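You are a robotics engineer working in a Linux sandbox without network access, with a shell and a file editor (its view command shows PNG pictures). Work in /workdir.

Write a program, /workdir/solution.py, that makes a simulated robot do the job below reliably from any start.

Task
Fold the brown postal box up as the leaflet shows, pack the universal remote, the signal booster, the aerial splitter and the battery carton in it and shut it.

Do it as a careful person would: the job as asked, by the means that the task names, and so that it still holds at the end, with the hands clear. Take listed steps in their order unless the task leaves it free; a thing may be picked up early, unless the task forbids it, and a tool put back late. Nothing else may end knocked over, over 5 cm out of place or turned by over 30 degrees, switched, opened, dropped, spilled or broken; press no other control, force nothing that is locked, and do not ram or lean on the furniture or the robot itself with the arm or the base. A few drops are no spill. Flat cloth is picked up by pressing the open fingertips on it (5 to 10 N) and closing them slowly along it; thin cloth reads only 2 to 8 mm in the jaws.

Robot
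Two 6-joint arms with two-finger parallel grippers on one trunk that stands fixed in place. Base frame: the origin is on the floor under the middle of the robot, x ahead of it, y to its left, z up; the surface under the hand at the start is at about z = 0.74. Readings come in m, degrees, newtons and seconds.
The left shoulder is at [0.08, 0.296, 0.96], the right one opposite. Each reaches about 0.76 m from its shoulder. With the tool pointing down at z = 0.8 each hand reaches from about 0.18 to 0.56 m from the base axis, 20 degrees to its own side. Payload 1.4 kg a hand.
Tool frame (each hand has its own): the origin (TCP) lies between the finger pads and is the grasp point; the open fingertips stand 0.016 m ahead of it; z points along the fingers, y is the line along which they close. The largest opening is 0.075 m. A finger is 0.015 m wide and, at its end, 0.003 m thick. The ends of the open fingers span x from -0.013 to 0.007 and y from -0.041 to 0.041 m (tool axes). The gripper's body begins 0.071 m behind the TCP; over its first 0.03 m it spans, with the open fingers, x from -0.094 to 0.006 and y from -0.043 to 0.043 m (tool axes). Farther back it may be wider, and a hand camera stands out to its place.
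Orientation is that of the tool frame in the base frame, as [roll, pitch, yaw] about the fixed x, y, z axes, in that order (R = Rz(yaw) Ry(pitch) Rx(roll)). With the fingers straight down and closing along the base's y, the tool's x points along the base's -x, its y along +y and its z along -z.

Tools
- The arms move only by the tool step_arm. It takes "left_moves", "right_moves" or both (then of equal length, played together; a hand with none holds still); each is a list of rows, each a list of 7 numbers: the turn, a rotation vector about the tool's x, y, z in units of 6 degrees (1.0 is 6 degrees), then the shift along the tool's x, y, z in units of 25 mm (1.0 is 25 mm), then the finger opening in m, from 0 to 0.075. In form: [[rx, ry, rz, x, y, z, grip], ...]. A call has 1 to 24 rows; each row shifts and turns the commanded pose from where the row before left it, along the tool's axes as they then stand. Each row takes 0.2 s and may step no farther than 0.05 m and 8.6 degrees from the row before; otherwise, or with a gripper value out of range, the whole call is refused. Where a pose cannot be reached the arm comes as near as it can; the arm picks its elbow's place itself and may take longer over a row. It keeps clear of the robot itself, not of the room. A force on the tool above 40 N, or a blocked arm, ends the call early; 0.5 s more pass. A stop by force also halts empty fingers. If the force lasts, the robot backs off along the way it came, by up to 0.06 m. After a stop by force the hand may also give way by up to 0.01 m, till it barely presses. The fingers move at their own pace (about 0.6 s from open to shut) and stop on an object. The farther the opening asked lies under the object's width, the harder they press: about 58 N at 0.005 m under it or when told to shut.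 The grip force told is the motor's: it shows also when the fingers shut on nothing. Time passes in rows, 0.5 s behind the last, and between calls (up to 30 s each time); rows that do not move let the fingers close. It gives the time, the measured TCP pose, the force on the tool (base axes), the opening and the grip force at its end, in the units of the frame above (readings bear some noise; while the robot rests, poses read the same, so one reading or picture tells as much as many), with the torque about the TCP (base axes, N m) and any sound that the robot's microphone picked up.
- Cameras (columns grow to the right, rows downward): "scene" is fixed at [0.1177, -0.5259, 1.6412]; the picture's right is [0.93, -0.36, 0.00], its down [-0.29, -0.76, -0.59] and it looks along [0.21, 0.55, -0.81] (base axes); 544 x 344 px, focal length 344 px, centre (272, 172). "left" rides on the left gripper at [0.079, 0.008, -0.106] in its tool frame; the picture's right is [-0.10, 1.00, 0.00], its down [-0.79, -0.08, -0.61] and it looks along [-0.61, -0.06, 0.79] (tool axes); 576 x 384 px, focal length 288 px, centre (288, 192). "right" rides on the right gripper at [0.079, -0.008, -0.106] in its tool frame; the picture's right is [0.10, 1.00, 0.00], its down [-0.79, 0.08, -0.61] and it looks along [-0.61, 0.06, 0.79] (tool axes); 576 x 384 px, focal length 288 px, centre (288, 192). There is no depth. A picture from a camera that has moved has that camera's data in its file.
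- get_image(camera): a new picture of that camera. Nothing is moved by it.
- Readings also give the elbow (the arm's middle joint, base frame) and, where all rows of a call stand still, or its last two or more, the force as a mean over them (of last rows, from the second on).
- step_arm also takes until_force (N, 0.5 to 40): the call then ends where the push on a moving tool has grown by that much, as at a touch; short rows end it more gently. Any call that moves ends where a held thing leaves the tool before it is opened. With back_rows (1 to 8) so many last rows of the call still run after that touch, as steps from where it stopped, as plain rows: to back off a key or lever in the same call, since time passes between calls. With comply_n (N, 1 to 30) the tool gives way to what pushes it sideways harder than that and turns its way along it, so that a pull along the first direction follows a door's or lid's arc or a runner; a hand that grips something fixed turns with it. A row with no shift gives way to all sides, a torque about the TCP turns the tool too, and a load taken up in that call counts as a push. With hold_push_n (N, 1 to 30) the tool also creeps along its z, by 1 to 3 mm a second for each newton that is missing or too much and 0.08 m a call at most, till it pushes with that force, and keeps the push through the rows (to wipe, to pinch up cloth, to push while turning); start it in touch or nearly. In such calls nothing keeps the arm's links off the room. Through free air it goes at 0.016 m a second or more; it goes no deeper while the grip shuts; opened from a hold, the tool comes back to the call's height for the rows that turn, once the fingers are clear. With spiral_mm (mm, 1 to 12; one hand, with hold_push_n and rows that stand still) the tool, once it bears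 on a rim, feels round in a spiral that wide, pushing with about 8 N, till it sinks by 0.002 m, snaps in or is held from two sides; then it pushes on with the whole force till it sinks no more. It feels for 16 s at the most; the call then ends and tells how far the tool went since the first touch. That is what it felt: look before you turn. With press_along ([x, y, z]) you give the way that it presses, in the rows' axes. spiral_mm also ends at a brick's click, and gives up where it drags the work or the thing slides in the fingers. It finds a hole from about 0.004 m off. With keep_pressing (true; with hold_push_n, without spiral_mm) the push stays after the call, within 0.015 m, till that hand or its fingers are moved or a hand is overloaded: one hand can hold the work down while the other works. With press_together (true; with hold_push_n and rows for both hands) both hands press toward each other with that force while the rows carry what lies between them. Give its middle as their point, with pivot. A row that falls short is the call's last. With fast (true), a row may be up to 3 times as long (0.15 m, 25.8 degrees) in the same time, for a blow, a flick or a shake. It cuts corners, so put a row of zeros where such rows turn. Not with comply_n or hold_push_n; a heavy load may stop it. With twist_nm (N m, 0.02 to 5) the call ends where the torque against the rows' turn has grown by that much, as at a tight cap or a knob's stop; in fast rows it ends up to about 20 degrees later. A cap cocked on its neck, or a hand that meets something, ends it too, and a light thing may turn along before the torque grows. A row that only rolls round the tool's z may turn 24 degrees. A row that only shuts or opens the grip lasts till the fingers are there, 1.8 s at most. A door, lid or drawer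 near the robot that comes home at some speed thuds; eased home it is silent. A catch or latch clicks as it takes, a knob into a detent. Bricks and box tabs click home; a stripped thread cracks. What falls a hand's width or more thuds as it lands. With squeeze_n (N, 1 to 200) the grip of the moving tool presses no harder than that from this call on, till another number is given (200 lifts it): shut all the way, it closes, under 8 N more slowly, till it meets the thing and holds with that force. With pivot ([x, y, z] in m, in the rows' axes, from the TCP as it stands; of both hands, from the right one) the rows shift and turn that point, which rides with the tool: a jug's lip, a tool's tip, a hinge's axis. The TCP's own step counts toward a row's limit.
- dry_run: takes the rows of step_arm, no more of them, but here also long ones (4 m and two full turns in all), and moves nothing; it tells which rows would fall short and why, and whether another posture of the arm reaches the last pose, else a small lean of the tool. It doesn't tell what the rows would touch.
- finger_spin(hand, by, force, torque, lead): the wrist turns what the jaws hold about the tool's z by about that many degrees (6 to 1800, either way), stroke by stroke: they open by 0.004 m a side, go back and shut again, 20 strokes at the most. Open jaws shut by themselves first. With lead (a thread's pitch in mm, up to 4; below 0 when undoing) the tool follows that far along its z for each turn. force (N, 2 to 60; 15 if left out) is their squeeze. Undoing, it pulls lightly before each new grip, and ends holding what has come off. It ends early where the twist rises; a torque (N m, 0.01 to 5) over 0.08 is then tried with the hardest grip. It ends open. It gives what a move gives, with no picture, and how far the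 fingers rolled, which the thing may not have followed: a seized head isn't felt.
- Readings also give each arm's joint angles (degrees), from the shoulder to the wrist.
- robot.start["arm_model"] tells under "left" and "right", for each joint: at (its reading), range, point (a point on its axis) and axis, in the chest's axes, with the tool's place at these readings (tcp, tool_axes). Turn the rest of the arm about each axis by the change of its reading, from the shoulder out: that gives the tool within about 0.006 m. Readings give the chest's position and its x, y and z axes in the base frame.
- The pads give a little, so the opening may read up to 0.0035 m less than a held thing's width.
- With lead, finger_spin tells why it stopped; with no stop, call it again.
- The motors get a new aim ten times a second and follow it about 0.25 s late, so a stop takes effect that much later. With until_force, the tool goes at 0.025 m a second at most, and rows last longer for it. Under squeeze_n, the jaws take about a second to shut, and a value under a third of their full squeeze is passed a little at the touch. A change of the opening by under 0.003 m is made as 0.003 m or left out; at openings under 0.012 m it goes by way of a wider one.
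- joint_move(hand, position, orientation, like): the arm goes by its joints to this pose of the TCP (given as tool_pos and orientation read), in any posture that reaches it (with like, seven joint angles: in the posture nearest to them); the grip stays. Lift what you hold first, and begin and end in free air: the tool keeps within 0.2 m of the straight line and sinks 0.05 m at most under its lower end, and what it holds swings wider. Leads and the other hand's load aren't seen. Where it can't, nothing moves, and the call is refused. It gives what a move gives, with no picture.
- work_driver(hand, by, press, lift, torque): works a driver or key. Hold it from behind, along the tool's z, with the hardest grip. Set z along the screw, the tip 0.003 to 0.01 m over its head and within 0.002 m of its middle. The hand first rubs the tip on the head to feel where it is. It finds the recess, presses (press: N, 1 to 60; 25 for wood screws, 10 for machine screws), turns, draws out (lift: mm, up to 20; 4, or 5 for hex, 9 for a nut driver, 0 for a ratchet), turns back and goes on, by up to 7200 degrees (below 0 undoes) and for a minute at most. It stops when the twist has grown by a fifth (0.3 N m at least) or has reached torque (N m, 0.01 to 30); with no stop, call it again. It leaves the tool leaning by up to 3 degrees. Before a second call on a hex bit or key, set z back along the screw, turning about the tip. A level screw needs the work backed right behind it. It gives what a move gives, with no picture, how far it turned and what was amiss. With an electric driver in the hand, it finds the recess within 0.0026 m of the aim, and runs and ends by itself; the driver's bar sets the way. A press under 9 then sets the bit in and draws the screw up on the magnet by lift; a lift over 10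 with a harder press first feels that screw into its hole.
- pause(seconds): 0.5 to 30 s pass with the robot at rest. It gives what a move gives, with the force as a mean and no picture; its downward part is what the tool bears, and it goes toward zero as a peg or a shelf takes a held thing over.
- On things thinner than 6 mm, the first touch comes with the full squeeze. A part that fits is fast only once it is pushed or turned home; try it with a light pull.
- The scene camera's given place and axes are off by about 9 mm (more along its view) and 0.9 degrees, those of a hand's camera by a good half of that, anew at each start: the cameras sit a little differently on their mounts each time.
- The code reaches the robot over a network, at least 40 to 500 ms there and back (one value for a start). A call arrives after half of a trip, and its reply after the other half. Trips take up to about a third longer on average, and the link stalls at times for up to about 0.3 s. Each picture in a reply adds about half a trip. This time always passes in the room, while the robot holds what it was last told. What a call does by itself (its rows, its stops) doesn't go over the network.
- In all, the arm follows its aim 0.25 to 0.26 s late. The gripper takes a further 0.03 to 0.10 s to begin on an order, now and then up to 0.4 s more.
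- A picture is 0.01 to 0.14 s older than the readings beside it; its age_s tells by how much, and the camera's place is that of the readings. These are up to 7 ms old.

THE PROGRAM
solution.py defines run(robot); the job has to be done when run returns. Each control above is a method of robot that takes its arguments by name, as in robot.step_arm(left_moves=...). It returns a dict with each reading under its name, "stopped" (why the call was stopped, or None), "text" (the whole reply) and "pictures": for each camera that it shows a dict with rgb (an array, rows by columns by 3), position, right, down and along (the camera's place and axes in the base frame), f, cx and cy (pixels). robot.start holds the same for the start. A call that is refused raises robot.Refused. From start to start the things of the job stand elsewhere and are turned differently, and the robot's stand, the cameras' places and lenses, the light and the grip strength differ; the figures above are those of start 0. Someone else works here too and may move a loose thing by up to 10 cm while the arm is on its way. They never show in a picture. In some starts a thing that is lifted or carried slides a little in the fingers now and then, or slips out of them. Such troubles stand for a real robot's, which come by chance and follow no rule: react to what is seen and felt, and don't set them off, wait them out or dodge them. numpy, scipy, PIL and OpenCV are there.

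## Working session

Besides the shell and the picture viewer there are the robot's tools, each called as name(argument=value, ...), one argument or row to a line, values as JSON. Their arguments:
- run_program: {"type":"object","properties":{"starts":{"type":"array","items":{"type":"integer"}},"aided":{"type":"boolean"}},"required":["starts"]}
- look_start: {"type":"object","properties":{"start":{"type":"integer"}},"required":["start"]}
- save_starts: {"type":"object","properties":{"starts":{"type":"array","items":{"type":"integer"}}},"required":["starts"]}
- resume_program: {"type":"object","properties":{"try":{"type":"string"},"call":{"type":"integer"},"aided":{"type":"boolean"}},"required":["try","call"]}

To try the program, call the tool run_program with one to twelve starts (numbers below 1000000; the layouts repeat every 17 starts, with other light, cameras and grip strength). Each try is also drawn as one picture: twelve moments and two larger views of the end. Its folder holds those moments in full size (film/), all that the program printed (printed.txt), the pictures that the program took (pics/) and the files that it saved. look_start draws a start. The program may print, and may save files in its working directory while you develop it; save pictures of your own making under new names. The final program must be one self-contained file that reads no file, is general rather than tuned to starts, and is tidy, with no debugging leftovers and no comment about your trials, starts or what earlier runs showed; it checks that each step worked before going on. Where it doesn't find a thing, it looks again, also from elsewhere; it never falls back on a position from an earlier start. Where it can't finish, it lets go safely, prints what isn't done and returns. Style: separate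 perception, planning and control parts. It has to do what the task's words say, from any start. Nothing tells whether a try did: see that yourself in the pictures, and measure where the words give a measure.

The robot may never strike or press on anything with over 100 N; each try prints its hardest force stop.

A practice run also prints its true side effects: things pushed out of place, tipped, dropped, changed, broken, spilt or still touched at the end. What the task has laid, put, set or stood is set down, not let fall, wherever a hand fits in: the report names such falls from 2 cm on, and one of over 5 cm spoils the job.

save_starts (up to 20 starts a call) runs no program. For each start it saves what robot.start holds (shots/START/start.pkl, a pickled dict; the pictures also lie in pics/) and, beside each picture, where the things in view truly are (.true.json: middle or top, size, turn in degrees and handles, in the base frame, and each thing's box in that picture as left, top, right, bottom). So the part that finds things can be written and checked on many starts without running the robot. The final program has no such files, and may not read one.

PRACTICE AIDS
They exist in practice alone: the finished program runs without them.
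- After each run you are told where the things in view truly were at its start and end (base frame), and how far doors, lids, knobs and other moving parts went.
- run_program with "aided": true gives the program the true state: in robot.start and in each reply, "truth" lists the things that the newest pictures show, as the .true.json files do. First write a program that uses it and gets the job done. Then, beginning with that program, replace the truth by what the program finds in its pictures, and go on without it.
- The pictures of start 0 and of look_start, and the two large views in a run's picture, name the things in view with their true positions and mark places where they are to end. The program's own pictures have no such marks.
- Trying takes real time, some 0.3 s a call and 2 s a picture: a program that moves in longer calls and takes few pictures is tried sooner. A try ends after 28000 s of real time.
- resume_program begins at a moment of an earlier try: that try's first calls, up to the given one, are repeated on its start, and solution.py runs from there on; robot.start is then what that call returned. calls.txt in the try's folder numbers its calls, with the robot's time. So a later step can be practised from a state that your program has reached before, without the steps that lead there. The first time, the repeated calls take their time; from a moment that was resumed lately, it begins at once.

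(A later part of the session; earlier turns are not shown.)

View /workdir/tmp/v.png

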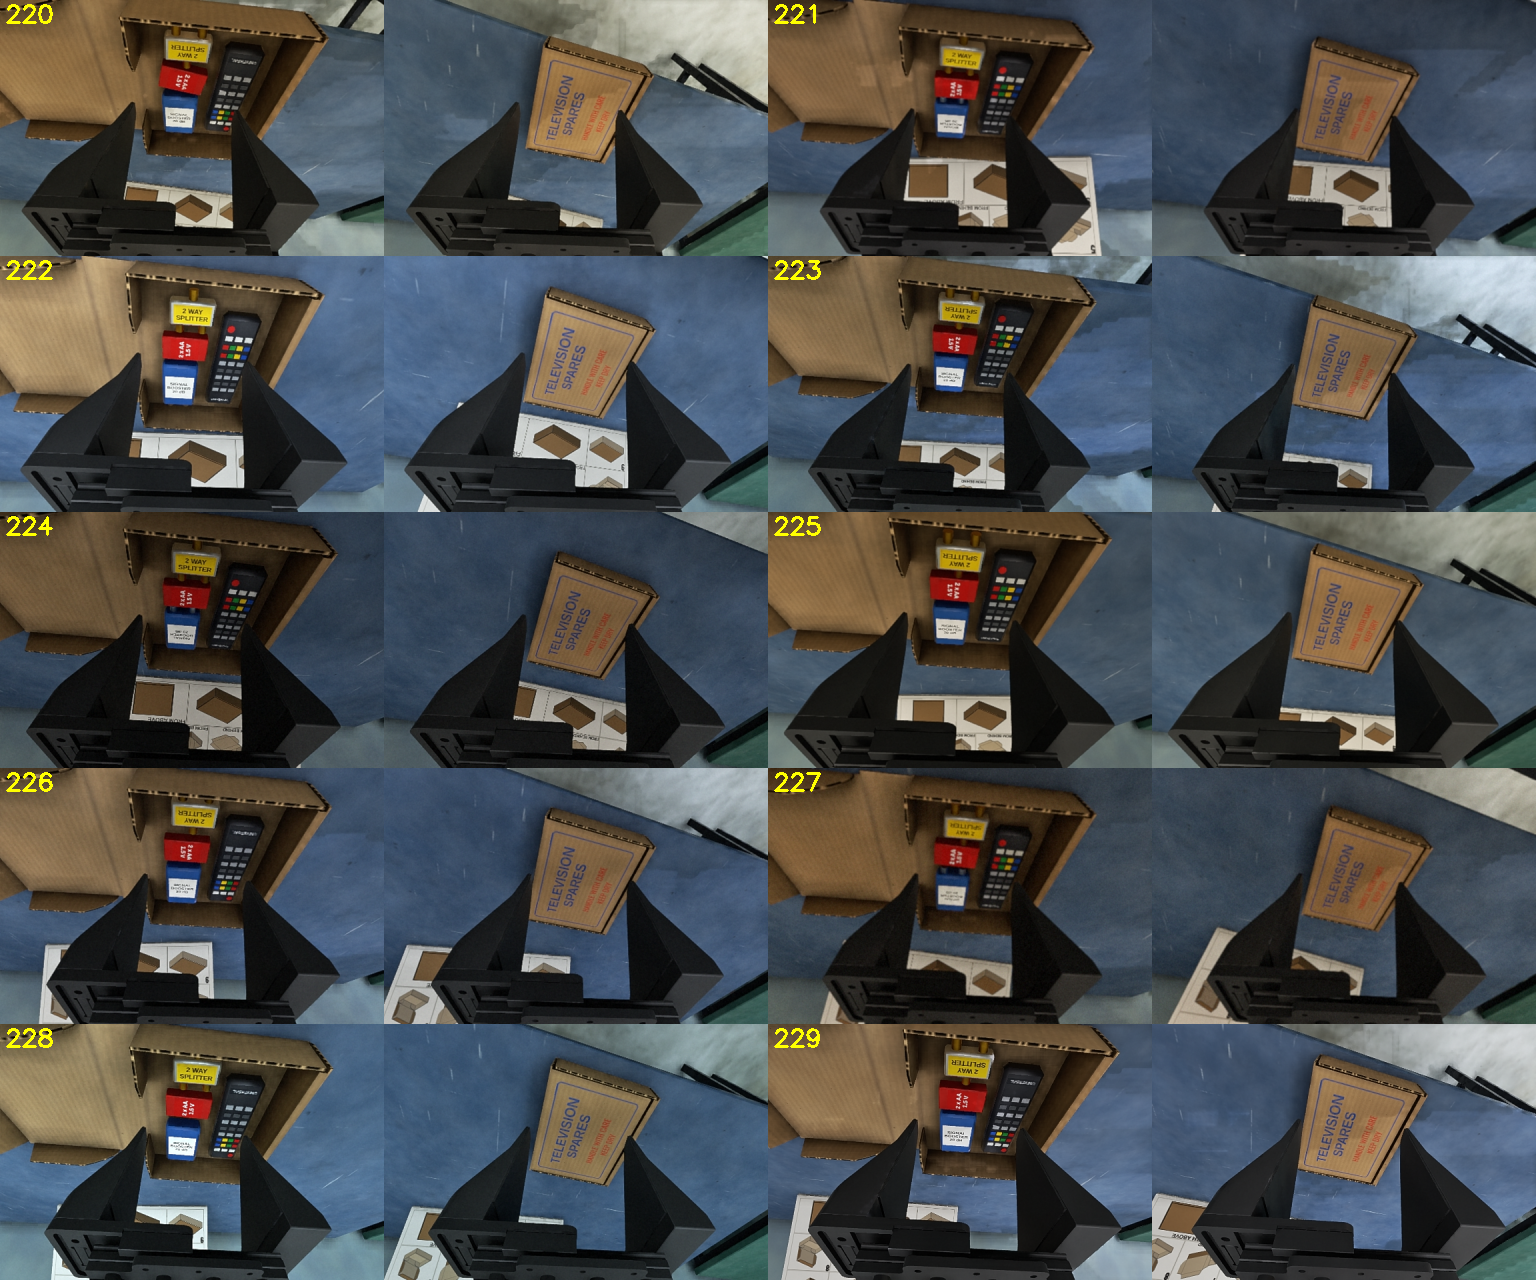

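```bash
cd /workdir && cmp solution.py backup/solution_119.py && echo same && wc -l solution.py && python -m pyflakes solution.py 2>/dev/null; grep -nE "open\(|np\.load|pickle|truth|imwrite|\.save\(|start [0-9]+|run [0-9]+|TODO|DEBUG|debug" solution.py | head -20; ls -d */ | head -50
```

```text
same
2231 solution.py
backup/
dev/
pics/
runs/
shots/
src/
start0/
tmp/
```

```bash
cd /workdir && sed -n 1,140p solution.py
```

```text
"""Folds the brown postal box up as its leaflet shows, packs the four things in it and shuts it.

The parts, in order: geometry, models, perception, control, planning, the steps, and the job that runs them.
"""
import re
from functools import cached_property, partial
from itertools import product

import cv2
import numpy as np
from scipy import ndimage
from scipy.spatial.transform import Rotation

# ======================================================================================================================
# Geometry
# ======================================================================================================================

MM = 0.001
EX, EY, EZ = np.eye(3)


def vec(x=0.0, y=0.0, z=0.0):
    return np.array([x, y, z], float)


def unit(v):
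    return np.asarray(v, float) / np.linalg.norm(v)


def cos_sin(degrees):
    return np.cos(np.radians(degrees)), np.sin(np.radians(degrees))


def wrap(degrees, period=360):
    return (degrees + period / 2) % period - period / 2


def heading(v):
    return np.degrees(np.arctan2(v[1], v[0]))


def exp_rot(degrees):
    return cv2.Rodrigues(np.radians(np.asarray(degrees, float)))[0]


def log_rot(R):
    return Rotation.from_matrix(R).as_rotvec(degrees=True)


def rot(axis, degrees):
    return exp_rot(np.asarray(axis, float) * degrees)


def pose(p, R):
    T = np.eye(4)
    T[:3, :3], T[:3, 3] = R, p
    return T


def inv(T):
    return pose(-T[:3, :3].T @ T[:3, 3], T[:3, :3].T)


def apply(T, points):
    return np.asarray(points, float) @ T[:3, :3].T + T[:3, 3]


def shifted(T, by):
    return pose(T[:3, 3] + by, T[:3, :3])


def blend(A, B, t):
    return pose(A[:3, 3] + t * (B[:3, 3] - A[:3, 3]), A[:3, :3] @ exp_rot(t * log_rot(A[:3, :3].T @ B[:3, :3])))


def gap(A, B):
    """The distance and the angle between two poses."""
    cosine = (np.trace(A[:3, :3].T @ B[:3, :3]) - 1) / 2
    return np.linalg.norm(A[:3, 3] - B[:3, 3]), np.degrees(np.arccos(np.clip(cosine, -1, 1)))


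def within(outline, points):
    """Which of the points lie in the polygon."""
    a, b = outline, np.roll(outline, -1, 0)
    x, y = points[..., 0, None], points[..., 1, None]
    crosses = (a[:, 1] > y) != (b[:, 1] > y)
    at = a[:, 0] + (y - a[:, 1]) * (b[:, 0] - a[:, 0]) / np.where(a[:, 1] == b[:, 1], 1, b[:, 1] - a[:, 1])
    return (crosses & (x < at)).sum(-1) % 2 == 1


def least_squares(residuals, x, count, scale, rounds=3):
    """Gauss-Newton; outliers among the first `count` residuals lose their weight. Returns x and its covariance."""
    for _ in range(rounds):
        r = residuals(x)
        J = np.stack([(residuals(x + 1e-3 * e) - r) / 1e-3 for e in np.eye(len(x))], 1)
        weight = np.ones(len(r))
        weight[:count] = 1 / (1 + (r[:count] / scale) ** 2)
        H = J.T @ (J * weight[:, None])
        x = x - np.linalg.solve(H, J.T @ (weight * r))
    return x, np.linalg.inv(H)


# ======================================================================================================================
# Models of the arms, the box and the things to pack
# ======================================================================================================================

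TABLE = 0.74
SIDE = {'left': 1.0, 'right': -1.0}
UPPER_ARM, FOREARM, FOREARM_BEND, WRIST, HAND, HAND_OFFSET = 0.264, 0.2523, 13.76, 0.074, 0.167, 0.044
JOINT_LIMITS = np.array([[-148, 173], [-88, 118], [FOREARM_BEND + 15, 175], [-88, 88], [2, 178], [-118, 118]])
JOINT_STIFFNESS = np.array([300, 300, 300, 15, 15, 6.0])    # N m per radian
JOINT_GIVE = np.array([0, 1.2, 2.0, 5.0, 7.0, 8.0])         # degrees per m of the hand's lever
HAND_MASS_CENTRE = vec(-0.025, 0, -0.11)
OPEN = 0.075
TIP = vec(z=0.016)                                          # the end of the shut fingers in the tool frame


def shoulder(hand):
    return vec(0.06, 0.3 * SIDE[hand], 0.96)


def forward(hand, q):
    """The tool's pose for six joint angles."""
    s = SIDE[hand]
    base = rot(EZ, -s * q[0])
    wrist = base @ rot(EY, q[1] + q[2] + q[3])
    R = wrist @ rot(EX, -s * (q[4] - 90)) @ rot(EZ, -s * q[5])
    arm = 0.02 * EX + UPPER_ARM * rot(EY, q[1])[:, 2] + FOREARM * rot(EY, q[1] + q[2] - FOREARM_BEND)[:, 2]
    return pose(shoulder(hand) + base @ arm + WRIST * wrist[:, 2] + HAND * R[:, 2] + HAND_OFFSET * R[:, 0], R)


def inverse(hand, T):
    """The elbow-up joint angles for a tool pose, or None where it is too far."""
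    s, R = SIDE[hand], T[:3, :3]
    knuckle = T[:3, 3] - HAND * R[:, 2] - HAND_OFFSET * R[:, 0] - shoulder(hand)
    local = rot(EZ, -heading(knuckle)) @ R
    sideways = -np.degrees(np.arcsin(np.clip(local[1, 2], -1, 1)))
    pitch = np.degrees(np.arctan2(local[0, 2], local[2, 2])) % 360
    roll = heading(((rot(EY, pitch) @ rot(EX, sideways)).T @ local)[:, 0])
    up, out = knuckle[2] - WRIST * cos_sin(pitch)[0], np.hypot(*knuckle[:2]) - 0.02 - WRIST * cos_sin(pitch)[1]
```

run_program(
  starts=[230,231,232,233,234,235,236],
)

```text
start 230: the program ran to its end; ended at 840 s after 485 calls; force stops 1, the hardest at 40 N; side effects: none; picture: runs/120_start230/film.png
truly, at the start (base frame, m): brown postal box middle [0.499, 0.039, 0.741], turned 167.0 degrees; universal remote middle [0.713, 0.33, 0.749], turned 151.0 degrees; brown postal box inside top [0.499, 0.038, 0.743], turned 167.0 degrees; signal booster middle [0.583, -0.364, 0.751], turned 38.0 degrees; aerial splitter middle [0.352, -0.393, 0.748], turned 171.0 degrees; battery carton middle [0.468, 0.328, 0.748], turned -60.0 degrees; brown postal box right lid wing middle [0.337, -0.138, 0.741], turned to 0.0 degrees (shut 90.0, open 0.0); brown postal box right back ear middle [0.352, -0.034, 0.741], turned to 0.0 degrees (shut 90.0, open 0.0); brown postal box lid middle [0.451, -0.162, 0.741], turned to 0.0 degrees (shut 90.0, open 0.0); brown postal box back wall middle [0.474, -0.064, 0.741], turned to -0.0 degrees (shut 90.0, open 0.0); brown postal box lid flap middle [0.428, -0.256, 0.741], turned to 0.0 degrees (shut 90.0, open 0.0); brown postal box right side middle [0.376, 0.069, 0.741], turned to 0.0 degrees (shut 90.0, open 0.0); brown postal box left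 lid wing middle [0.563, -0.192, 0.741], turned to 0.0 degrees (shut 90.0, open 0.0); brown postal box left back ear middle [0.597, -0.093, 0.741], turned to 0.0 degrees (shut 90.0, open 0.0); brown postal box right front ear middle [0.401, 0.173, 0.741], turned to -0.0 degrees (shut 90.0, open 0.0); brown postal box front wall middle [0.524, 0.143, 0.741], turned to -0.0 degrees (shut 90.0, open 0.0)
truly, at the end (base frame, m): brown postal box middle [0.384, 0.041, 0.741], turned 178.0 degrees; universal remote middle [0.389, 0.07, 0.752], turned 88.0 degrees; brown postal box inside top [0.383, 0.04, 0.743], turned 178.0 degrees; aerial splitter middle [0.323, 0.017, 0.751], turned -92.0 degrees; battery carton middle [0.362, 0.012, 0.751], turned -3.0 degrees; brown postal box wall top middle [0.386, 0.12, 0.79], turned to 92.3 degrees (shut 90.0, open 0.0); brown postal box front wall middle [0.386, 0.123, 0.766], turned to 89.4 degrees (shut 90.0, open 0.0); brown postal box inner wall middle [0.386, 0.116, 0.766], turned to 86.9 degrees (shut 90.0, open 0.0); brown postal box lid flap middle [0.386, 0.111, 0.767], turned to 86.0 degrees (shut 90.0, open 0.0); brown postal box lid middle [0.383, 0.034, 0.789], turned to 93.7 degrees (shut 90.0, open 0.0); brown postal box back wall middle [0.381, -0.041, 0.766], turned to 87.5 degrees (shut 90.0, open 0.0); brown postal box left side middle [0.485, 0.038, 0.766], turned to 89.6 degrees (shut 90.0, open 0.0)
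truly, parts that move: brown postal box right lid wing turns from 90 (shut) to 0 (open) degrees: 0 at the start, 0 to 164.9 on the way, 90.4 at the end; brown postal box right back ear turns from 90 (shut) to 0 (open) degrees: 0 at the start, -70.9 to 160.7 on the way, 89.4 at the end; brown postal box lid turns from 90 (shut) to 0 (open) degrees: 0 at the start, -0.1 to 93.7 on the way, 93.7 at the end; brown postal box back wall turns from 90 (shut) to 0 (open) degrees: -0 at the start, -0 to 90.5 on the way, 87.5 at the end; brown postal box lid flap turns from 90 (shut) to 0 (open) degrees: 0 at the start, 0 to 123.5 on the way, 86 at the end; brown postal box right side turns from 90 (shut) to 0 (open) degrees: 0 at the start, 0 to 158.6 on the way, 90.2 at the end; brown postal box left lid wing turns from 90 (shut) to 0 (open) degrees: 0 at the start, 0 to 172 on the way, 97.3 at the end; brown postal box left back ear turns from 90 (shut) to 0 (open) degrees: 0 at the start, -39.3 to 164.5 on the way, 89.4 at the end
raising the far side: stopped in row 6 (left hand): the force on the tool passed its limit at 40 N (the readings are from after the stop); the commanded pose is now the measured one
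The box is folded, packed and shut.

start 231: the program ran to its end; ended at 878 s after 525 calls; force stops 1, the hardest at 40 N; side effects: none; picture: runs/120_start231/film.png
truly, at the start (base frame, m): brown postal box middle [0.477, 0.044, 0.741], turned -22.0 degrees; universal remote middle [0.414, 0.37, 0.749], turned 121.0 degrees; brown postal box inside top [0.478, 0.046, 0.743], turned -22.0 degrees; signal booster middle [0.53, -0.235, 0.751], turned -69.0 degrees; aerial splitter middle [0.345, -0.188, 0.748], turned -57.0 degrees; battery carton middle [0.513, 0.482, 0.748], turned -163.0 degrees; brown postal box left front ear middle [0.32, -0.01, 0.741], turned to -0.0 degrees (shut 90.0, open 0.0); brown postal box inner wall middle [0.418, -0.106, 0.741], turned to -0.0 degrees (shut 90.0, open 0.0); brown postal box wall top middle [0.428, -0.081, 0.741], turned to -0.0 degrees (shut 90.0, open 0.0); brown postal box left back ear middle [0.398, 0.189, 0.741], turned to 0.0 degrees (shut 90.0, open 0.0); brown postal box front wall middle [0.438, -0.055, 0.741], turned to -0.0 degrees (shut 90.0, open 0.0); brown postal box left lid wing middle [0.446, 0.282, 0.741], turned to 0.0 degrees (shut 90.0, open 0.0); brown postal box left side middle [0.36, 0.09, 0.741], turned to 0.0 degrees (shut 90.0, open 0.0); brown postal box back wall middle [0.516, 0.143, 0.741], turned to -0.0 degrees (shut 90.0, open 0.0); brown postal box lid middle [0.553, 0.237, 0.741], turned to 0.0 degrees (shut 90.0, open 0.0); brown postal box right front ear middle [0.555, -0.102, 0.741], turned to -0.0 degrees (shut 90.0, open 0.0)
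truly, at the end (base frame, m): brown postal box middle [0.404, -0.054, 0.741], turned -3.0 degrees; brown postal box wall top middle [0.4, -0.133, 0.79], turned to 91.3 degrees (shut 90.0, open 0.0); brown postal box front wall middle [0.399, -0.136, 0.766], turned to 89.4 degrees (shut 90.0, open 0.0); brown postal box inner wall middle [0.4, -0.129, 0.766], turned to 87.8 degrees (shut 90.0, open 0.0); brown postal box lid flap middle [0.4, -0.125, 0.768], turned to 86.5 degrees (shut 90.0, open 0.0); brown postal box left side middle [0.303, -0.049, 0.766], turned to 89.9 degrees (shut 90.0, open 0.0); brown postal box left lid wing middle [0.308, -0.045, 0.771], turned to 92.3 degrees (shut 90.0, open 0.0); brown postal box lid middle [0.404, -0.047, 0.789], turned to 93.2 degrees (shut 90.0, open 0.0); brown postal box back wall middle [0.409, 0.028, 0.766], turned to 87.5 degrees (shut 90.0, open 0.0); brown postal box right side middle [0.506, -0.06, 0.766], turned to 89.4 degrees (shut 90.0, open 0.0)
truly, parts that move: brown postal box left front ear turns from 90 (shut) to 0 (open) degrees: -0 at the start, -68.6 to 154.5 on the way, 89.6 at the end; brown postal box inner wall turns from 90 (shut) to 0 (open) degrees: -0 at the start, -0 to 110.4 on the way, 87.8 at the end; brown postal box wall top turns from 90 (shut) to 0 (open) degrees: -0 at the start, -0 to 97.8 on the way, 91.3 at the end; brown postal box left back ear turns from 90 (shut) to 0 (open) degrees: 0 at the start, -68.6 to 161.4 on the way, 89.4 at the end; brown postal box front wall turns from 90 (shut) to 0 (open) degrees: -0 at the start, -0.1 to 90.7 on the way, 89.4 at the end; brown postal box left lid wing turns from 90 (shut) to 0 (open) degrees: 0 at the start, 0 to 172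 on the way, 92.3 at the end; brown postal box left side turns from 90 (shut) to 0 (open) degrees: 0 at the start, 0 to 157.9 on the way, 89.9 at the end; brown postal box back wall turns from 90 (shut) to 0 (open) degrees: -0 at the start, -0.1 to 90.5 on the way, 87.5 at the end
raising the far side: stopped in row 6 (right hand): the force on the tool passed its limit at 40 N (the readings are from after the stop); the commanded pose is now the measured one
The box is folded, packed and shut.

start 232: the program ran to its end; ended at 789 s after 480 calls; force stops 0; side effects: none; picture: runs/120_start232/film.png
truly, at the start (base frame, m): brown postal box middle [0.387, -0.045, 0.741], turned 169.0 degrees; universal remote middle [0.417, 0.315, 0.749], turned 64.0 degrees; brown postal box inside top [0.387, -0.047, 0.743], turned 169.0 degrees; aerial splitter middle [0.513, -0.398, 0.748], turned 40.0 degrees; battery carton middle [0.239, 0.331, 0.748], turned 75.0 degrees; brown postal box right front ear middle [0.284, 0.084, 0.741], turned to -0.0 degrees (shut 90.0, open 0.0); brown postal box wall top middle [0.412, 0.086, 0.741], turned to -0.0 degrees (shut 90.0, open 0.0); brown postal box front wall middle [0.407, 0.059, 0.741], turned to -0.0 degrees (shut 90.0, open 0.0); brown postal box inner wall middle [0.418, 0.113, 0.741], turned to -0.0 degrees (shut 90.0, open 0.0); brown postal box lid middle [0.348, -0.249, 0.741], turned to 0.0 degrees (shut 90.0, open 0.0); brown postal box back wall middle [0.367, -0.15, 0.741], turned to -0.0 degrees (shut 90.0, open 0.0); brown postal box right side middle [0.263, -0.022, 0.741], turned to 0.0 degrees (shut 90.0, open 0.0); brown postal box right lid wing middle [0.234, -0.23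, 0.741], turned to 0.0 degrees (shut 90.0, open 0.0); brown postal box right back ear middle [0.244, -0.126, 0.741], turned to 0.0 degrees (shut 90.0, open 0.0); brown postal box lid flap middle [0.33, -0.344, 0.741], turned to 0.0 degrees (shut 90.0, open 0.0); brown postal box left lid wing middle [0.462, -0.274, 0.741], turned to 0.0 degrees (shut 90.0, open 0.0)
truly, at the end (base frame, m): brown postal box middle [0.396, 0.065, 0.741], turned 178.0 degrees; universal remote middle [0.403, 0.096, 0.752], turned 86.0 degrees; brown postal box inside top [0.396, 0.064, 0.743], turned 178.0 degrees; brown postal box wall top middle [0.399, 0.144, 0.791], turned to 90.5 degrees (shut 90.0, open 0.0); brown postal box front wall middle [0.399, 0.147, 0.766], turned to 89.4 degrees (shut 90.0, open 0.0); brown postal box lid flap middle [0.399, 0.136, 0.768], turned to 86.5 degrees (shut 90.0, open 0.0); brown postal box lid middle [0.395, 0.058, 0.789], turned to 93.2 degrees (shut 90.0, open 0.0); brown postal box back wall middle [0.392, -0.017, 0.766], turned to 87.6 degrees (shut 90.0, open 0.0); brown postal box left side middle [0.497, 0.061, 0.766], turned to 89.3 degrees (shut 90.0, open 0.0)
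truly, parts that move: brown postal box right front ear turns from 90 (shut) to 0 (open) degrees: -0 at the start, -59.7 to 160.9 on the way, 89.6 at the end; brown postal box wall top turns from 90 (shut) to 0 (open) degrees: -0 at the start, -0 to 98.1 on the way, 90.5 at the end; brown postal box front wall turns from 90 (shut) to 0 (open) degrees: -0 at the start, -0.1 to 90.7 on the way, 89.4 at the end; brown postal box inner wall turns from 90 (shut) to 0 (open) degrees: -0 at the start, -0 to 110 on the way, 88.6 at the end; brown postal box lid turns from 90 (shut) to 0 (open) degrees: 0 at the start, -0.1 to 93.2 on the way, 93.2 at the end; brown postal box back wall turns from 90 (shut) to 0 (open) degrees: -0 at the start, -0.1 to 90.5 on the way, 87.6 at the end; brown postal box right side turns from 90 (shut) to 0 (open) degrees: 0 at the start, 0 to 155.2 on the way, 89.3 at the end; brown postal box right lid wing turns from 90 (shut) to 0 (open) degrees: 0 at the start, 0 to 165.5 on the way, 91.3 at the end
The box is folded, packed and shut.

start 233: the program ran to its end; ended at 756 s after 462 calls; force stops 0; side effects: none; picture: runs/120_start233/film.png
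truly, at the start (base frame, m): brown postal box middle [0.376, -0.057, 0.741], turned 168.0 degrees; universal remote middle [0.489, 0.348, 0.749], turned -30.0 degrees; brown postal box inside top [0.376, -0.059, 0.743], turned 168.0 degrees; signal booster middle [0.447, -0.497, 0.751], turned 140.0 degrees; aerial splitter middle [0.31, -0.442, 0.748], turned 18.0 degrees; battery carton middle [0.216, 0.128, 0.748], turned 5.0 degrees; brown postal box right front ear middle [0.275, 0.074, 0.741], turned to -0.0 degrees (shut 90.0, open 0.0); brown postal box lid middle [0.334, -0.26, 0.741], turned to 0.0 degrees (shut 90.0, open 0.0); brown postal box right side middle [0.253, -0.031, 0.741], turned to 0.0 degrees (shut 90.0, open 0.0); brown postal box left lid wing middle [0.447, -0.287, 0.741], turned to 0.0 degrees (shut 90.0, open 0.0); brown postal box lid flap middle [0.314, -0.354, 0.741], turned to 0.0 degrees (shut 90.0, open 0.0); brown postal box back wall middle [0.354, -0.161, 0.741], turned to -0.0 degrees (shut 90.0, open 0.0); brown postal box front wall middle [0.398, 0.047, 0.741], turned to -0.0 degrees (shut 90.0, open 0.0); brown postal box wall top middle [0.404, 0.074, 0.741], turned to -0.0 degrees (shut 90.0, open 0.0); brown postal box left back ear middle [0.478, -0.186, 0.741], turned to 0.0 degrees (shut 90.0, open 0.0); brown postal box right lid wing middle [0.22, -0.239, 0.741], turned to 0.0 degrees (shut 90.0, open 0.0)
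truly, at the end (base frame, m): brown postal box middle [0.416, 0.046, 0.741], turned 179.0 degrees; universal remote middle [0.42, 0.076, 0.752], turned -90.0 degrees; brown postal box wall top middle [0.417, 0.125, 0.79], turned to 92.0 degrees (shut 90.0, open 0.0); brown postal box front wall middle [0.417, 0.128, 0.766], turned to 89.4 degrees (shut 90.0, open 0.0); brown postal box inner wall middle [0.417, 0.121, 0.766], turned to 87.1 degrees (shut 90.0, open 0.0); brown postal box lid flap middle [0.417, 0.116, 0.768], turned to 86.2 degrees (shut 90.0, open 0.0); brown postal box right side middle [0.315, 0.047, 0.766], turned to 89.8 degrees (shut 90.0, open 0.0); brown postal box back wall middle [0.416, -0.037, 0.766], turned to 87.5 degrees (shut 90.0, open 0.0); brown postal box lid middle [0.416, 0.039, 0.789], turned to 93.5 degrees (shut 90.0, open 0.0); brown postal box left side middle [0.518, 0.045, 0.766], turned to 89.4 degrees (shut 90.0, open 0.0)
truly, parts that move: brown postal box right front ear turns from 90 (shut) to 0 (open) degrees: -0 at the start, -69.2 to 154.7 on the way, 89.6 at the end; brown postal box lid turns from 90 (shut) to 0 (open) degrees: 0 at the start, 0 to 93.5 on the way, 93.5 at the end; brown postal box right side turns from 90 (shut) to 0 (open) degrees: 0 at the start, 0 to 158.1 on the way, 89.8 at the end; brown postal box left lid wing turns from 90 (shut) to 0 (open) degrees: 0 at the start, 0 to 172 on the way, 96 at the end; brown postal box lid flap turns from 90 (shut) to 0 (open) degrees: 0 at the start, 0 to 120.2 on the way, 86.2 at the end; brown postal box back wall turns from 90 (shut) to 0 (open) degrees: -0 at the start, -0.1 to 90.5 on the way, 87.5 at the end; brown postal box front wall turns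 from 90 (shut) to 0 (open) degrees: -0 at the start, -0.1 to 91 on the way, 89.4 at the end; brown postal box wall top turns from 90 (shut) to 0 (open) degrees: -0 at the start, -0 to 97.4 on the way, 92 at the end
The box is folded, packed and shut.

start 234: the program ran to its end; ended at 902 s after 501 calls; force stops 0; side effects: none; picture: runs/120_start234/film.png
truly, at the start (base frame, m): brown postal box middle [0.487, 0.007, 0.741], turned -171.0 degrees; universal remote middle [0.593, 0.29, 0.749], turned 134.0 degrees; brown postal box inside top [0.487, 0.005, 0.743], turned -171.0 degrees; signal booster middle [0.435, -0.37, 0.751], turned -108.0 degrees; aerial splitter middle [0.392, -0.464, 0.748], turned 79.0 degrees; battery carton middle [0.455, 0.29, 0.748], turned -10.0 degrees; brown postal box right lid wing middle [0.404, -0.219, 0.741], turned to 0.0 degrees (shut 90.0, open 0.0); brown postal box right back ear middle [0.378, -0.117, 0.741], turned to 0.0 degrees (shut 90.0, open 0.0); brown postal box right side middle [0.362, -0.012, 0.741], turned to 0.0 degrees (shut 90.0, open 0.0); brown postal box lid middle [0.518, -0.198, 0.741], turned to 0.0 degrees (shut 90.0, open 0.0); brown postal box back wall middle [0.503, -0.098, 0.741], turned to -0.0 degrees (shut 90.0, open 0.0); brown postal box lid flap middle [0.532, -0.294, 0.741], turned to 0.0 degrees (shut 90.0, open 0.0); brown postal box right front ear middle [0.346, 0.094, 0.741], turned to -0.0 degrees (shut 90.0, open 0.0); brown postal box left lid wing middle [0.633, -0.184, 0.741], turned to 0.0 degrees (shut 90.0, open 0.0); brown postal box left back ear middle [0.627, -0.079, 0.741], turned to 0.0 degrees (shut 90.0, open 0.0); brown postal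 box front wall middle [0.471, 0.112, 0.741], turned to -0.0 degrees (shut 90.0, open 0.0)
truly, at the end (base frame, m): brown postal box middle [0.41, 0.043, 0.741], turned -178.0 degrees; universal remote middle [0.409, 0.075, 0.752], turned 91.0 degrees; brown postal box wall top middle [0.407, 0.121, 0.79], turned to 92.4 degrees (shut 90.0, open 0.0); brown postal box front wall middle [0.407, 0.125, 0.766], turned to 89.4 degrees (shut 90.0, open 0.0); brown postal box inner wall middle [0.407, 0.118, 0.766], turned to 86.8 degrees (shut 90.0, open 0.0); brown postal box lid flap middle [0.408, 0.113, 0.767], turned to 86.1 degrees (shut 90.0, open 0.0); brown postal box right back ear middle [0.339, -0.038, 0.766], turned to 89.4 degrees (shut 90.0, open 0.0); brown postal box right side middle [0.309, 0.039, 0.766], turned to 90.0 degrees (shut 90.0, open 0.0); brown postal box lid middle [0.411, 0.036, 0.789], turned to 93.6 degrees (shut 90.0, open 0.0); brown postal box back wall middle [0.413, -0.04, 0.766], turned to 87.5 degrees (shut 90.0, open 0.0); brown postal box left side middle [0.512, 0.047, 0.766], turned to 89.6 degrees (shut 90.0, open 0.0)
truly, parts that move: brown postal box right lid wing turns from 90 (shut) to 0 (open) degrees: 0 at the start, 0 to 166 on the way, 90.3 at the end; brown postal box right back ear turns from 90 (shut) to 0 (open) degrees: 0 at the start, -65.8 to 161.1 on the way, 89.4 at the end; brown postal box right side turns from 90 (shut) to 0 (open) degrees: 0 at the start, 0 to 157.1 on the way, 90 at the end; brown postal box lid turns from 90 (shut) to 0 (open) degrees: 0 at the start, 0 to 93.6 on the way, 93.6 at the end; brown postal box back wall turns from 90 (shut) to 0 (open) degrees: -0 at the start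, -0.6 to 90.5 on the way, 87.5 at the end; brown postal box lid flap turns from 90 (shut) to 0 (open) degrees: 0 at the start, 0 to 125.7 on the way, 86.1 at the end; brown postal box right front ear turns from 90 (shut) to 0 (open) degrees: -0 at the start, -65.9 to 153.7 on the way, 89.6 at the end; brown postal box left lid wing turns from 90 (shut) to 0 (open) degrees: 0 at the start, 0 to 172 on the way, 96.9 at the end
folding the lid's far wing: the box is not where, or not as, it was last seen
The box is folded, packed and shut.

start 235: the program ran to its end; ended at 830 s after 483 calls; force stops 0; side effects: none; picture: runs/120_start235/film.png
truly, at the start (base frame, m): brown postal box middle [0.422, -0.027, 0.741], turned 158.0 degrees; universal remote middle [0.444, 0.287, 0.749], turned -119.0 degrees; brown postal box inside top [0.421, -0.028, 0.743], turned 158.0 degrees; signal booster middle [0.436, -0.39, 0.751], turned 3.0 degrees; aerial splitter middle [0.388, -0.526, 0.748], turned 155.0 degrees; battery carton middle [0.574, 0.4, 0.748], turned -130.0 degrees; brown postal box lid middle [0.343, -0.219, 0.741], turned to -0.0 degrees (shut 90.0, open 0.0); brown postal box back wall middle [0.382, -0.125, 0.741], turned to -0.0 degrees (shut 90.0, open 0.0); brown postal box right lid wing middle [0.235, -0.178, 0.741], turned to 0.0 degrees (shut 90.0, open 0.0); brown postal box lid flap middle [0.307, -0.308, 0.741], turned to 0.0 degrees (shut 90.0, open 0.0); brown postal box left lid wing middle [0.45, -0.265, 0.741], turned to 0.0 degrees (shut 90.0, open 0.0); brown postal box right back ear middle [0.265, -0.077, 0.741], turned to 0.0 degrees (shut 90.0, open 0.0); brown postal box right side middle [0.305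, 0.021, 0.741], turned to 0.0 degrees (shut 90.0, open 0.0); brown postal box left back ear middle [0.498, -0.172, 0.741], turned to 0.0 degrees (shut 90.0, open 0.0); brown postal box right front ear middle [0.346, 0.12, 0.741], turned to -0.0 degrees (shut 90.0, open 0.0); brown postal box left side middle [0.539, -0.074, 0.741], turned to 0.0 degrees (shut 90.0, open 0.0)
truly, at the end (base frame, m): brown postal box middle [0.404, 0.02, 0.741], turned 179.0 degrees; universal remote middle [0.408, 0.052, 0.752], turned -91.0 degrees; brown postal box wall top middle [0.405, 0.099, 0.79], turned to 92.4 degrees (shut 90.0, open 0.0); brown postal box front wall middle [0.405, 0.102, 0.766], turned to 89.4 degrees (shut 90.0, open 0.0); brown postal box inner wall middle [0.405, 0.095, 0.766], turned to 86.8 degrees (shut 90.0, open 0.0); brown postal box lid flap middle [0.405, 0.091, 0.768], turned to 86.5 degrees (shut 90.0, open 0.0); brown postal box back wall middle [0.403, -0.062, 0.766], turned to 87.5 degrees (shut 90.0, open 0.0); brown postal box right side middle [0.303, 0.022, 0.766], turned to 90.3 degrees (shut 90.0, open 0.0); brown postal box lid middle [0.404, 0.013, 0.79], turned to 93.2 degrees (shut 90.0, open 0.0); brown postal box left side middle [0.506, 0.019, 0.766], turned to 89.5 degrees (shut 90.0, open 0.0)
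truly, parts that move: brown postal box lid turns from 90 (shut) to 0 (open) degrees: -0 at the start, -0 to 93.2 on the way, 93.2 at the end; brown postal box back wall turns from 90 (shut) to 0 (open) degrees: -0 at the start, -0.1 to 90.5 on the way, 87.5 at the end; brown postal box right lid wing turns from 90 (shut) to 0 (open) degrees: 0 at the start, 0 to 166.5 on the way, 90.9 at the end; brown postal box lid flap turns from 90 (shut) to 0 (open) degrees: 0 at the start, 0 to 121.8 on the way, 86.5 at the end; brown postal box left lid wing turns from 90 (shut) to 0 (open) degrees: 0 at the start, 0 to 172 on the way, 96.2 at the end; brown postal box right back ear turns from 90 (shut) to 0 (open) degrees: 0 at the start, -69.6 to 160.8 on the way, 89.5 at the end; brown postal box right side turns from 90 (shut) to 0 (open) degrees: 0 at the start, 0 to 158.2 on the way, 90.3 at the end; brown postal box left back ear turns from 90 (shut) to 0 (open) degrees: 0 at the start, -43.5 to 163.6 on the way, 89.4 at the end
packing the universal remote: the universal remote slipped out of the fingers
The box is folded, packed and shut.

start 236: the program ran to its end; ended at 915 s after 521 calls; force stops 0; side effects: none; picture: runs/120_start236/film.png
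truly, at the start (base frame, m): brown postal box middle [0.413, 0.112, 0.741], turned 155.0 degrees; universal remote middle [0.285, 0.492, 0.749], turned -180.0 degrees; brown postal box inside top [0.412, 0.111, 0.743], turned 155.0 degrees; signal booster middle [0.303, -0.401, 0.751], turned 35.0 degrees; aerial splitter middle [0.413, -0.323, 0.748], turned -12.0 degrees; battery carton middle [0.234, 0.237, 0.748], turned 162.0 degrees; brown postal box right front ear middle [0.344, 0.263, 0.741], turned to -0.0 degrees (shut 90.0, open 0.0); brown postal box right side middle [0.299, 0.165, 0.741], turned to 0.0 degrees (shut 90.0, open 0.0); brown postal box front wall middle [0.458, 0.209, 0.741], turned to -0.0 degrees (shut 90.0, open 0.0); brown postal box wall top middle [0.469, 0.234, 0.741], turned to -0.0 degrees (shut 90.0, open 0.0); brown postal box inner wall middle [0.481, 0.259, 0.741], turned to -0.0 degrees (shut 90.0, open 0.0); brown postal box right back ear middle [0.255, 0.069, 0.741], turned to 0.0 degrees (shut 90.0, open 0.0); brown postal box back wall middle [0.369, 0.016, 0.741], turned to -0.0 degrees (shut 90.0, open 0.0); brown postal box left front ear middle [0.573, 0.157, 0.741], turned to -0.0 degrees (shut 90.0, open 0.0); brown postal box left side middle [0.528, 0.06, 0.741], turned to 0.0 degrees (shut 90.0, open 0.0); brown postal box right lid wing middle [0.22, -0.03, 0.741], turned to 0.0 degrees (shut 90.0, open 0.0)
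truly, at the end (base frame, m): brown postal box middle [0.404, 0.028, 0.741], turned 178.0 degrees; universal remote middle [0.403, 0.059, 0.752], turned 87.0 degrees; brown postal box inside top [0.404, 0.026, 0.743], turned 178.0 degrees; brown postal box wall top middle [0.408, 0.107, 0.79], turned to 90.8 degrees (shut 90.0, open 0.0); brown postal box front wall middle [0.408, 0.11, 0.766], turned to 89.4 degrees (shut 90.0, open 0.0); brown postal box inner wall middle [0.408, 0.103, 0.766], turned to 88.4 degrees (shut 90.0, open 0.0); brown postal box lid flap middle [0.407, 0.099, 0.767], turned to 86.5 degrees (shut 90.0, open 0.0); brown postal box back wall middle [0.401, -0.054, 0.766], turned to 87.9 degrees (shut 90.0, open 0.0); brown postal box lid middle [0.404, 0.021, 0.789], turned to 93.2 degrees (shut 90.0, open 0.0); brown postal box left side middle [0.506, 0.024, 0.766], turned to 89.4 degrees (shut 90.0, open 0.0)
truly, parts that move: brown postal box right front ear turns from 90 (shut) to 0 (open) degrees: -0 at the start, -63.7 to 164.6 on the way, 89.6 at the end; brown postal box right side turns from 90 (shut) to 0 (open) degrees: 0 at the start, 0 to 156.4 on the way, 89.4 at the end; brown postal box front wall turns from 90 (shut) to 0 (open) degrees: -0 at the start, -0.1 to 90.5 on the way, 89.4 at the end; brown postal box wall top turns from 90 (shut) to 0 (open) degrees: -0 at the start, -0 to 97.5 on the way, 90.8 at the end; brown postal box inner wall turns from 90 (shut) to 0 (open) degrees: -0 at the start, -0 to 110.9 on the way, 88.4 at the end; brown postal box right back ear turns from 90 (shut) to 0 (open) degrees: 0 at the start, -63.7 to 158.2 on the way, 89.4 at the end; brown postal box back wall turns from 90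 (shut) to 0 (open) degrees: -0 at the start, -0.4 to 90.5 on the way, 87.9 at the end; brown postal box left front ear turns from 90 (shut) to 0 (open) degrees: -0 at the start, -46.4 to 163 on the way, 89.6 at the end
The box is folded, packed and shut.
```

```bash
cd /workdir && ls src dev | head -120; ls tmp | grep -i leaf; ls runs | tail -8; tail -n 190 solution.py
```

```text
dev:
__pycache__
bench.py
boxmodel.py
ctl.py
dbg.py
drops.py
exp.py
full.py
kin.py
liftx.py
ops.py
peek.py
pinch.py
rig.py
see.py
slow.py
survey.py
t_lock.py
wrap.py

src:
__pycache__
control.py
folding.py
geometry.py
handling.py
job.py
models.py
perception.py
planning.py
surveying.py
leaf1.png
leaf15.png
leaf16.png
leaf3.png
119_start229
120_start230
120_start231
120_start232
120_start233
120_start234
120_start235
120_start236
    w.expect({'wing+': w.folds['wing+'] - 3}, 4)


def sweep_lid(w, arm):
    """Gets under the lid and sweeps it over: the back wall comes upright and the lid hangs over the box."""
    R = tool(EX, -EY, 45)

    def under(back, lid, spot):
        place, normal = against('lid', {**w.folds, 'back': back, 'lid': lid}, (0, spot), R, TIP)
        return w.aim(place, R, grip=0, force=normal)

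    rows = [(13, 7, 262), (22, 13, 262), (32, 18, 262), (43, 24, 260), (56, 28, 255), (68, 28, 235), (78, 30, 215),
            (85, 37, 212), (88, 47, 212), (88, 58, 212)]
    way = [under(*row) for row in rows if row[0] + row[1] > min(w.folds['back'] + w.folds['lid'] - 35, 90)]
    w.travel({arm: w.aim(vec(0, 318, 140), R, grip=0)}, rest=1)
    if len(way) == len(rows):
        way = [w.aim(vec(0, 312, 40), R), w.aim(vec(0, 305, 7), R), w.aim(vec(0, 275, 6), R)] + way
    w.move({arm: way}, step=0.025, rest=1)
    w.expect({'back': 89}, 2)
    w.expect({'lid': 55}, 5)


def astride(w, lid, flap, lever=28, push=(0, 0), up=0.0):
    """One finger's end on the lid and the other's on the flap, for these fold angles."""
    poses = panel_poses({**w.folds, 'back': 88.5, 'lid': lid, 'flap': flap})
    upper, lower = (apply(poses[name], vec(0, y) * MM) / MM + vec(z=up)
                    for name, y in (('lid', 263.5), ('flap', 283.5 + lever)))
    span = upper - lower
    R = tool(EX, EY, heading(span[1:]))
    return w.aim(upper - span / 2, R, grip=np.linalg.norm(span) * MM, force=(0, push[0], -push[1]))


def steady_lid(w, arm):
    """Sets one finger on the lid, which the other hand holds half shut, and the other in front of the flap."""
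    w.look(arm)
    way = [astride(w, 55, 60, 38, up=25)] + [astride(w, lid, 60, 33, (0, 1)) for lid in (56, 61, 66)]
    w.move({arm: way}, step=0.01, rest=2)
    w.expect({'lid': 66}, 4)


def behind_box(w, y, z, push=0.0):
    return w.aim(vec(0, y, z), tool(EX, -EY, 22), force=vec(z=-push))


def back_box(w, arm):
    """Stands a finger on the table behind the back wall, so that the box cannot slide away."""
    at, off_lid = partial(behind_box, w), shifted(arm.pose(), w.box[:3, :3] @ vec(0, 0.08, 0.02))
    w.move({arm: [Aim(off_lid), at(135, 70), at(116, 22)]}, rest=2)
    w.look(arm)
    w.move({arm: [at(95, 7), at(80, 5), at(80, 0), at(80, 0, 20)]}, step=0.008, rest=1)


def tuck_flap(w, arm):
    """Bends the flap in, lowers it behind the front wall, lets it go and presses the lid home."""
    at = partial(astride, w)
    bending = ((68, 0), (78, 1), (88, 2.5), (98, 4), (108, 5), (120, 6))
    lowering = ((70, 120, 28, (6, 1.5)), (74, 118, 27, (6, 1.5)), (78, 116, 25, (6, 2)), (80.5, 112, 21, (6, 3)),
                (83, 106, 16, (6, 4)))
    releasing = ((83.5, 75, 18, (2, 4)), (84, 45, 26, (0, 4)), (85, 20, 36, (0, 4)))
    w.move({arm: [at(66, flap, 28, (push, 1)) for flap, push in bending]}, step=0.006, rest=3)
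    for rows in (lowering, releasing):
        w.move({arm: [at(*row) for row in rows]}, step=0.008, rest=2)
    for push in (4, 4, 8):
        w.move({arm: [at(88, 20, 38, (0, 4)), at(92, 20, 38, (0, push))]}, step=0.006, rest=4)
        if arm.pose()[2, 3] < at(92, 20, 38).T[2, 3] + 0.005:
            break
        w.move({arm: at(82, 20, 38)}, step=0.006, rest=2)
    w.move({arm: [at(92, 20, 38, up=up) for up in (5, 30, 90)]}, step=0.015)


def shut_lid(w):
    front, back = w.front_hand, w.lid_hand
    stand_by(w, back)
    rim = Hold(w, front, vec(0, -79.5, 49), tilt=42, push=14)
    w.travel({front: rim.at(50)}, rest=2)
    w.look(front)
    rim.press()
    if w.folds['back'] + w.folds['lid'] < 16:
        swing_lid(w, back)
    sweep_lid(w, back)
    upright = tool(EX, EY, 25)
    w.move({front: [rim.at(3), w.aim(rim.spot + vec(0, -15, 12), rim.R), w.aim(vec(0, -125, 100), upright),
                    w.aim(vec(0, -110, 165), upright, grip=0.05)]}, step=0.025, rest=2)
    steady_lid(w, front)
    back_box(w, back)
    tuck_flap(w, front)
    w.move({back: [behind_box(w, y, z) for y, z in ((80, 0), (100, 12), (150, 110))]}, step=0.02)
    check_lid(w)


def check_lid(w):
    stand_by(w, *w.arms.values())
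    w.expect(LID_STATES[0], 6)
    look_over(w, w.lid_hand, 40, LID_STATES)
    if w.folds['back'] < 80 or w.folds['back'] + w.folds['lid'] < 175:
        raise Trouble('the lid does not stay shut')


# ======================================================================================================================
# The job
# ======================================================================================================================

ATTEMPTS = 5


def settle(w, *places):
    """Clears the way through these places and slides the box to the first of them."""
    zone = swept_zone([w.box, *places])
    for name in in_the_way(w, zone):
        set_aside(w, name, zone)
        stand_by(w, *w.arms.values())
    bring_box(w, places[0])


def far_side(w):
    settle(w, w.far_place, w.near_place)
    raise_side(w, -1)


def at_near_place(step, *arguments):
    def run_there(w):
        settle(w, w.near_place)
        step(w, *arguments)
    return run_there


def side_states(s):
    return [{named('side', s): side, named('front ear', s): ear, named('back ear', s): ear}
            for side, ear in ((0, 0), (12, 0), (30, 0), (55, 0), (84, -33))]


def ear_states(s, end):
    return [{named('side', s): 84, ear_name(s, end): angle} for angle in (-33, 0, 25, 55, 88)]


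def panel_states(name):
    return [{name: angle} for angle in (0, 12, 35, 62, 92)]


# What is done, how, and the states in which a mishap may leave the folds.
STEPS = [('looking the table over', survey, None),
         ('raising the far side', far_side, side_states(-1)),
         ('raising the near side', at_near_place(raise_side, 1), side_states(1)),
         *(('folding an ear in', at_near_place(fold_ear, s, end), ear_states(s, end))
           for end in (-1, 1) for s in (-1, 1)),
         ('squaring the sides', at_near_place(square_sides), [{'side+': 82, 'side-': 82}]),
         ('folding and locking the front wall', at_near_place(fold_front), FRONT_STATES),
         ("folding the lid's near wing", at_near_place(fold_wing, 1), panel_states('wing+')),
         ("folding the lid's far wing", at_near_place(fold_wing, -1), panel_states('wing-')),
         ("folding the lid's flap", at_near_place(fold_flap), panel_states('flap')),
         *((f'packing the {name}', partial(pack, name=name), [{}]) for name in THINGS),
         ('shutting the lid', at_near_place(shut_lid), LID_STATES)]


def free_hands(w):
    """Puts back what a hand still holds and takes both hands clear of the work."""
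    if w.carrying and holds(w):
        set_down(w, w.places[w.carrying])
    w.carrying = None
    w.withdraw()
    w.rise(*w.arms.values(), height=0.16)
    stand_by(w, *w.arms.values())


def carry_out(w, text, step, states):
    """Does a step, after a mishap once more from a fresh look. Returns whether it is done."""
    for attempt in range(ATTEMPTS):
        try:
            if attempt and states:
                find_box_again(w, states)
            step(w)
            return True
        except (Trouble, w.robot.Refused) as trouble:
            print(f'{text}: {trouble}')
        for _ in range(3):
            try:
                free_hands(w)
                break
            except (Trouble, w.robot.Refused) as trouble:
                print(f'freeing the hands: {trouble}')
    return False


def run(robot):
    w = Workplace(robot)
    for k, step in enumerate(STEPS):
        if not carry_out(w, *step):
            print('Not done:', '; '.join(text for text, _, _ in STEPS[k:]))
            return
    print('The box is folded, packed and shut.')
```

```bash
cd /workdir && ls runs/120_start230 runs/120_start230/film && python - <<'E'
from PIL import Image
import glob
im=Image.open('runs/120_start230/film.png'); print(im.size)
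print([ (f,Image.open(f).size) for f in sorted(glob.glob('runs/120_start230/film/*'))][:16])
E
grep -n -i "passed its limit\|stopped" runs/120_start230/calls.txt runs/120_start231/calls.txt | head -20; sed -n 1,60p runs/120_start230/calls.txt | cut -c1-200
```

```text
runs/120_start230:
calls.txt
film
film.png
pics
printed.txt
solution.py

runs/120_start230/film:
00_0s.png
01_36s.png
02_64s.png
03_114s.png
04_146s.png
05_208s.png
06_263s.png
07_366s.png
08_454s.png
09_625s.png
10_734s.png
11_840s.png
(1280, 1000)
[('runs/120_start230/film/00_0s.png', (640, 400)), ('runs/120_start230/film/01_36s.png', (640, 400)), ('runs/120_start230/film/02_64s.png', (640, 400)), ('runs/120_start230/film/03_114s.png', (640, 400)), ('runs/120_start230/film/04_146s.png', (640, 400)), ('runs/120_start230/film/05_208s.png', (640, 400)), ('runs/120_start230/film/06_263s.png', (640, 400)), ('runs/120_start230/film/07_366s.png', (640, 400)), ('runs/120_start230/film/08_454s.png', (640, 400)), ('runs/120_start230/film/09_625s.png', (640, 400)), ('runs/120_start230/film/10_734s.png', (640, 400)), ('runs/120_start230/film/11_840s.png', (640, 400))]
1 2.2 s step_arm
2 2.3 s get_image
3 2.5 s get_image
4 4.8 s step_arm
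5 5.0 s get_image
6 5.2 s get_image
7 8.7 s step_arm
8 8.8 s get_image
9 9.0 s get_image
10 9.2 s get_image
11 10.9 s step_arm
12 13.0 s step_arm
13 13.8 s step_arm
14 15.9 s step_arm
15 19.2 s step_arm
16 19.4 s get_image
17 22.9 s step_arm
18 23.0 s get_image
19 25.3 s step_arm
20 25.4 s get_image
21 27.3 s step_arm
22 27.5 s get_image
23 29.8 s step_arm
24 29.9 s get_image
25 33.4 s step_arm
26 33.6 s get_image
27 36.5 s step_arm
28 36.6 s get_image
29 37.5 s step_arm
30 40.4 s step_arm
31 43.6 s step_arm
32 43.8 s get_image
33 47.1 s step_arm
34 47.2 s get_image
35 49.5 s step_arm
36 49.6 s get_image
37 51.5 s step_arm
38 51.7 s get_image
39 54.0 s step_arm
40 54.1 s get_image
41 57.6 s step_arm
42 57.8 s get_image
43 60.7 s step_arm
44 60.8 s get_image
45 61.7 s step_arm
46 64.0 s step_arm
47 82.3 s step_arm
48 85.1 s step_arm
49 85.3 s get_image
50 86.7 s step_arm
51 88.8 s step_arm
52 93.5 s step_arm
53 95.4 s step_arm
54 97.4 s step_arm
55 97.6 s get_image
56 98.8 s step_arm
57 100.3 s step_arm
58 100.4 s get_image
59 101.8 s step_arm
60 103.5 s step_arm
```

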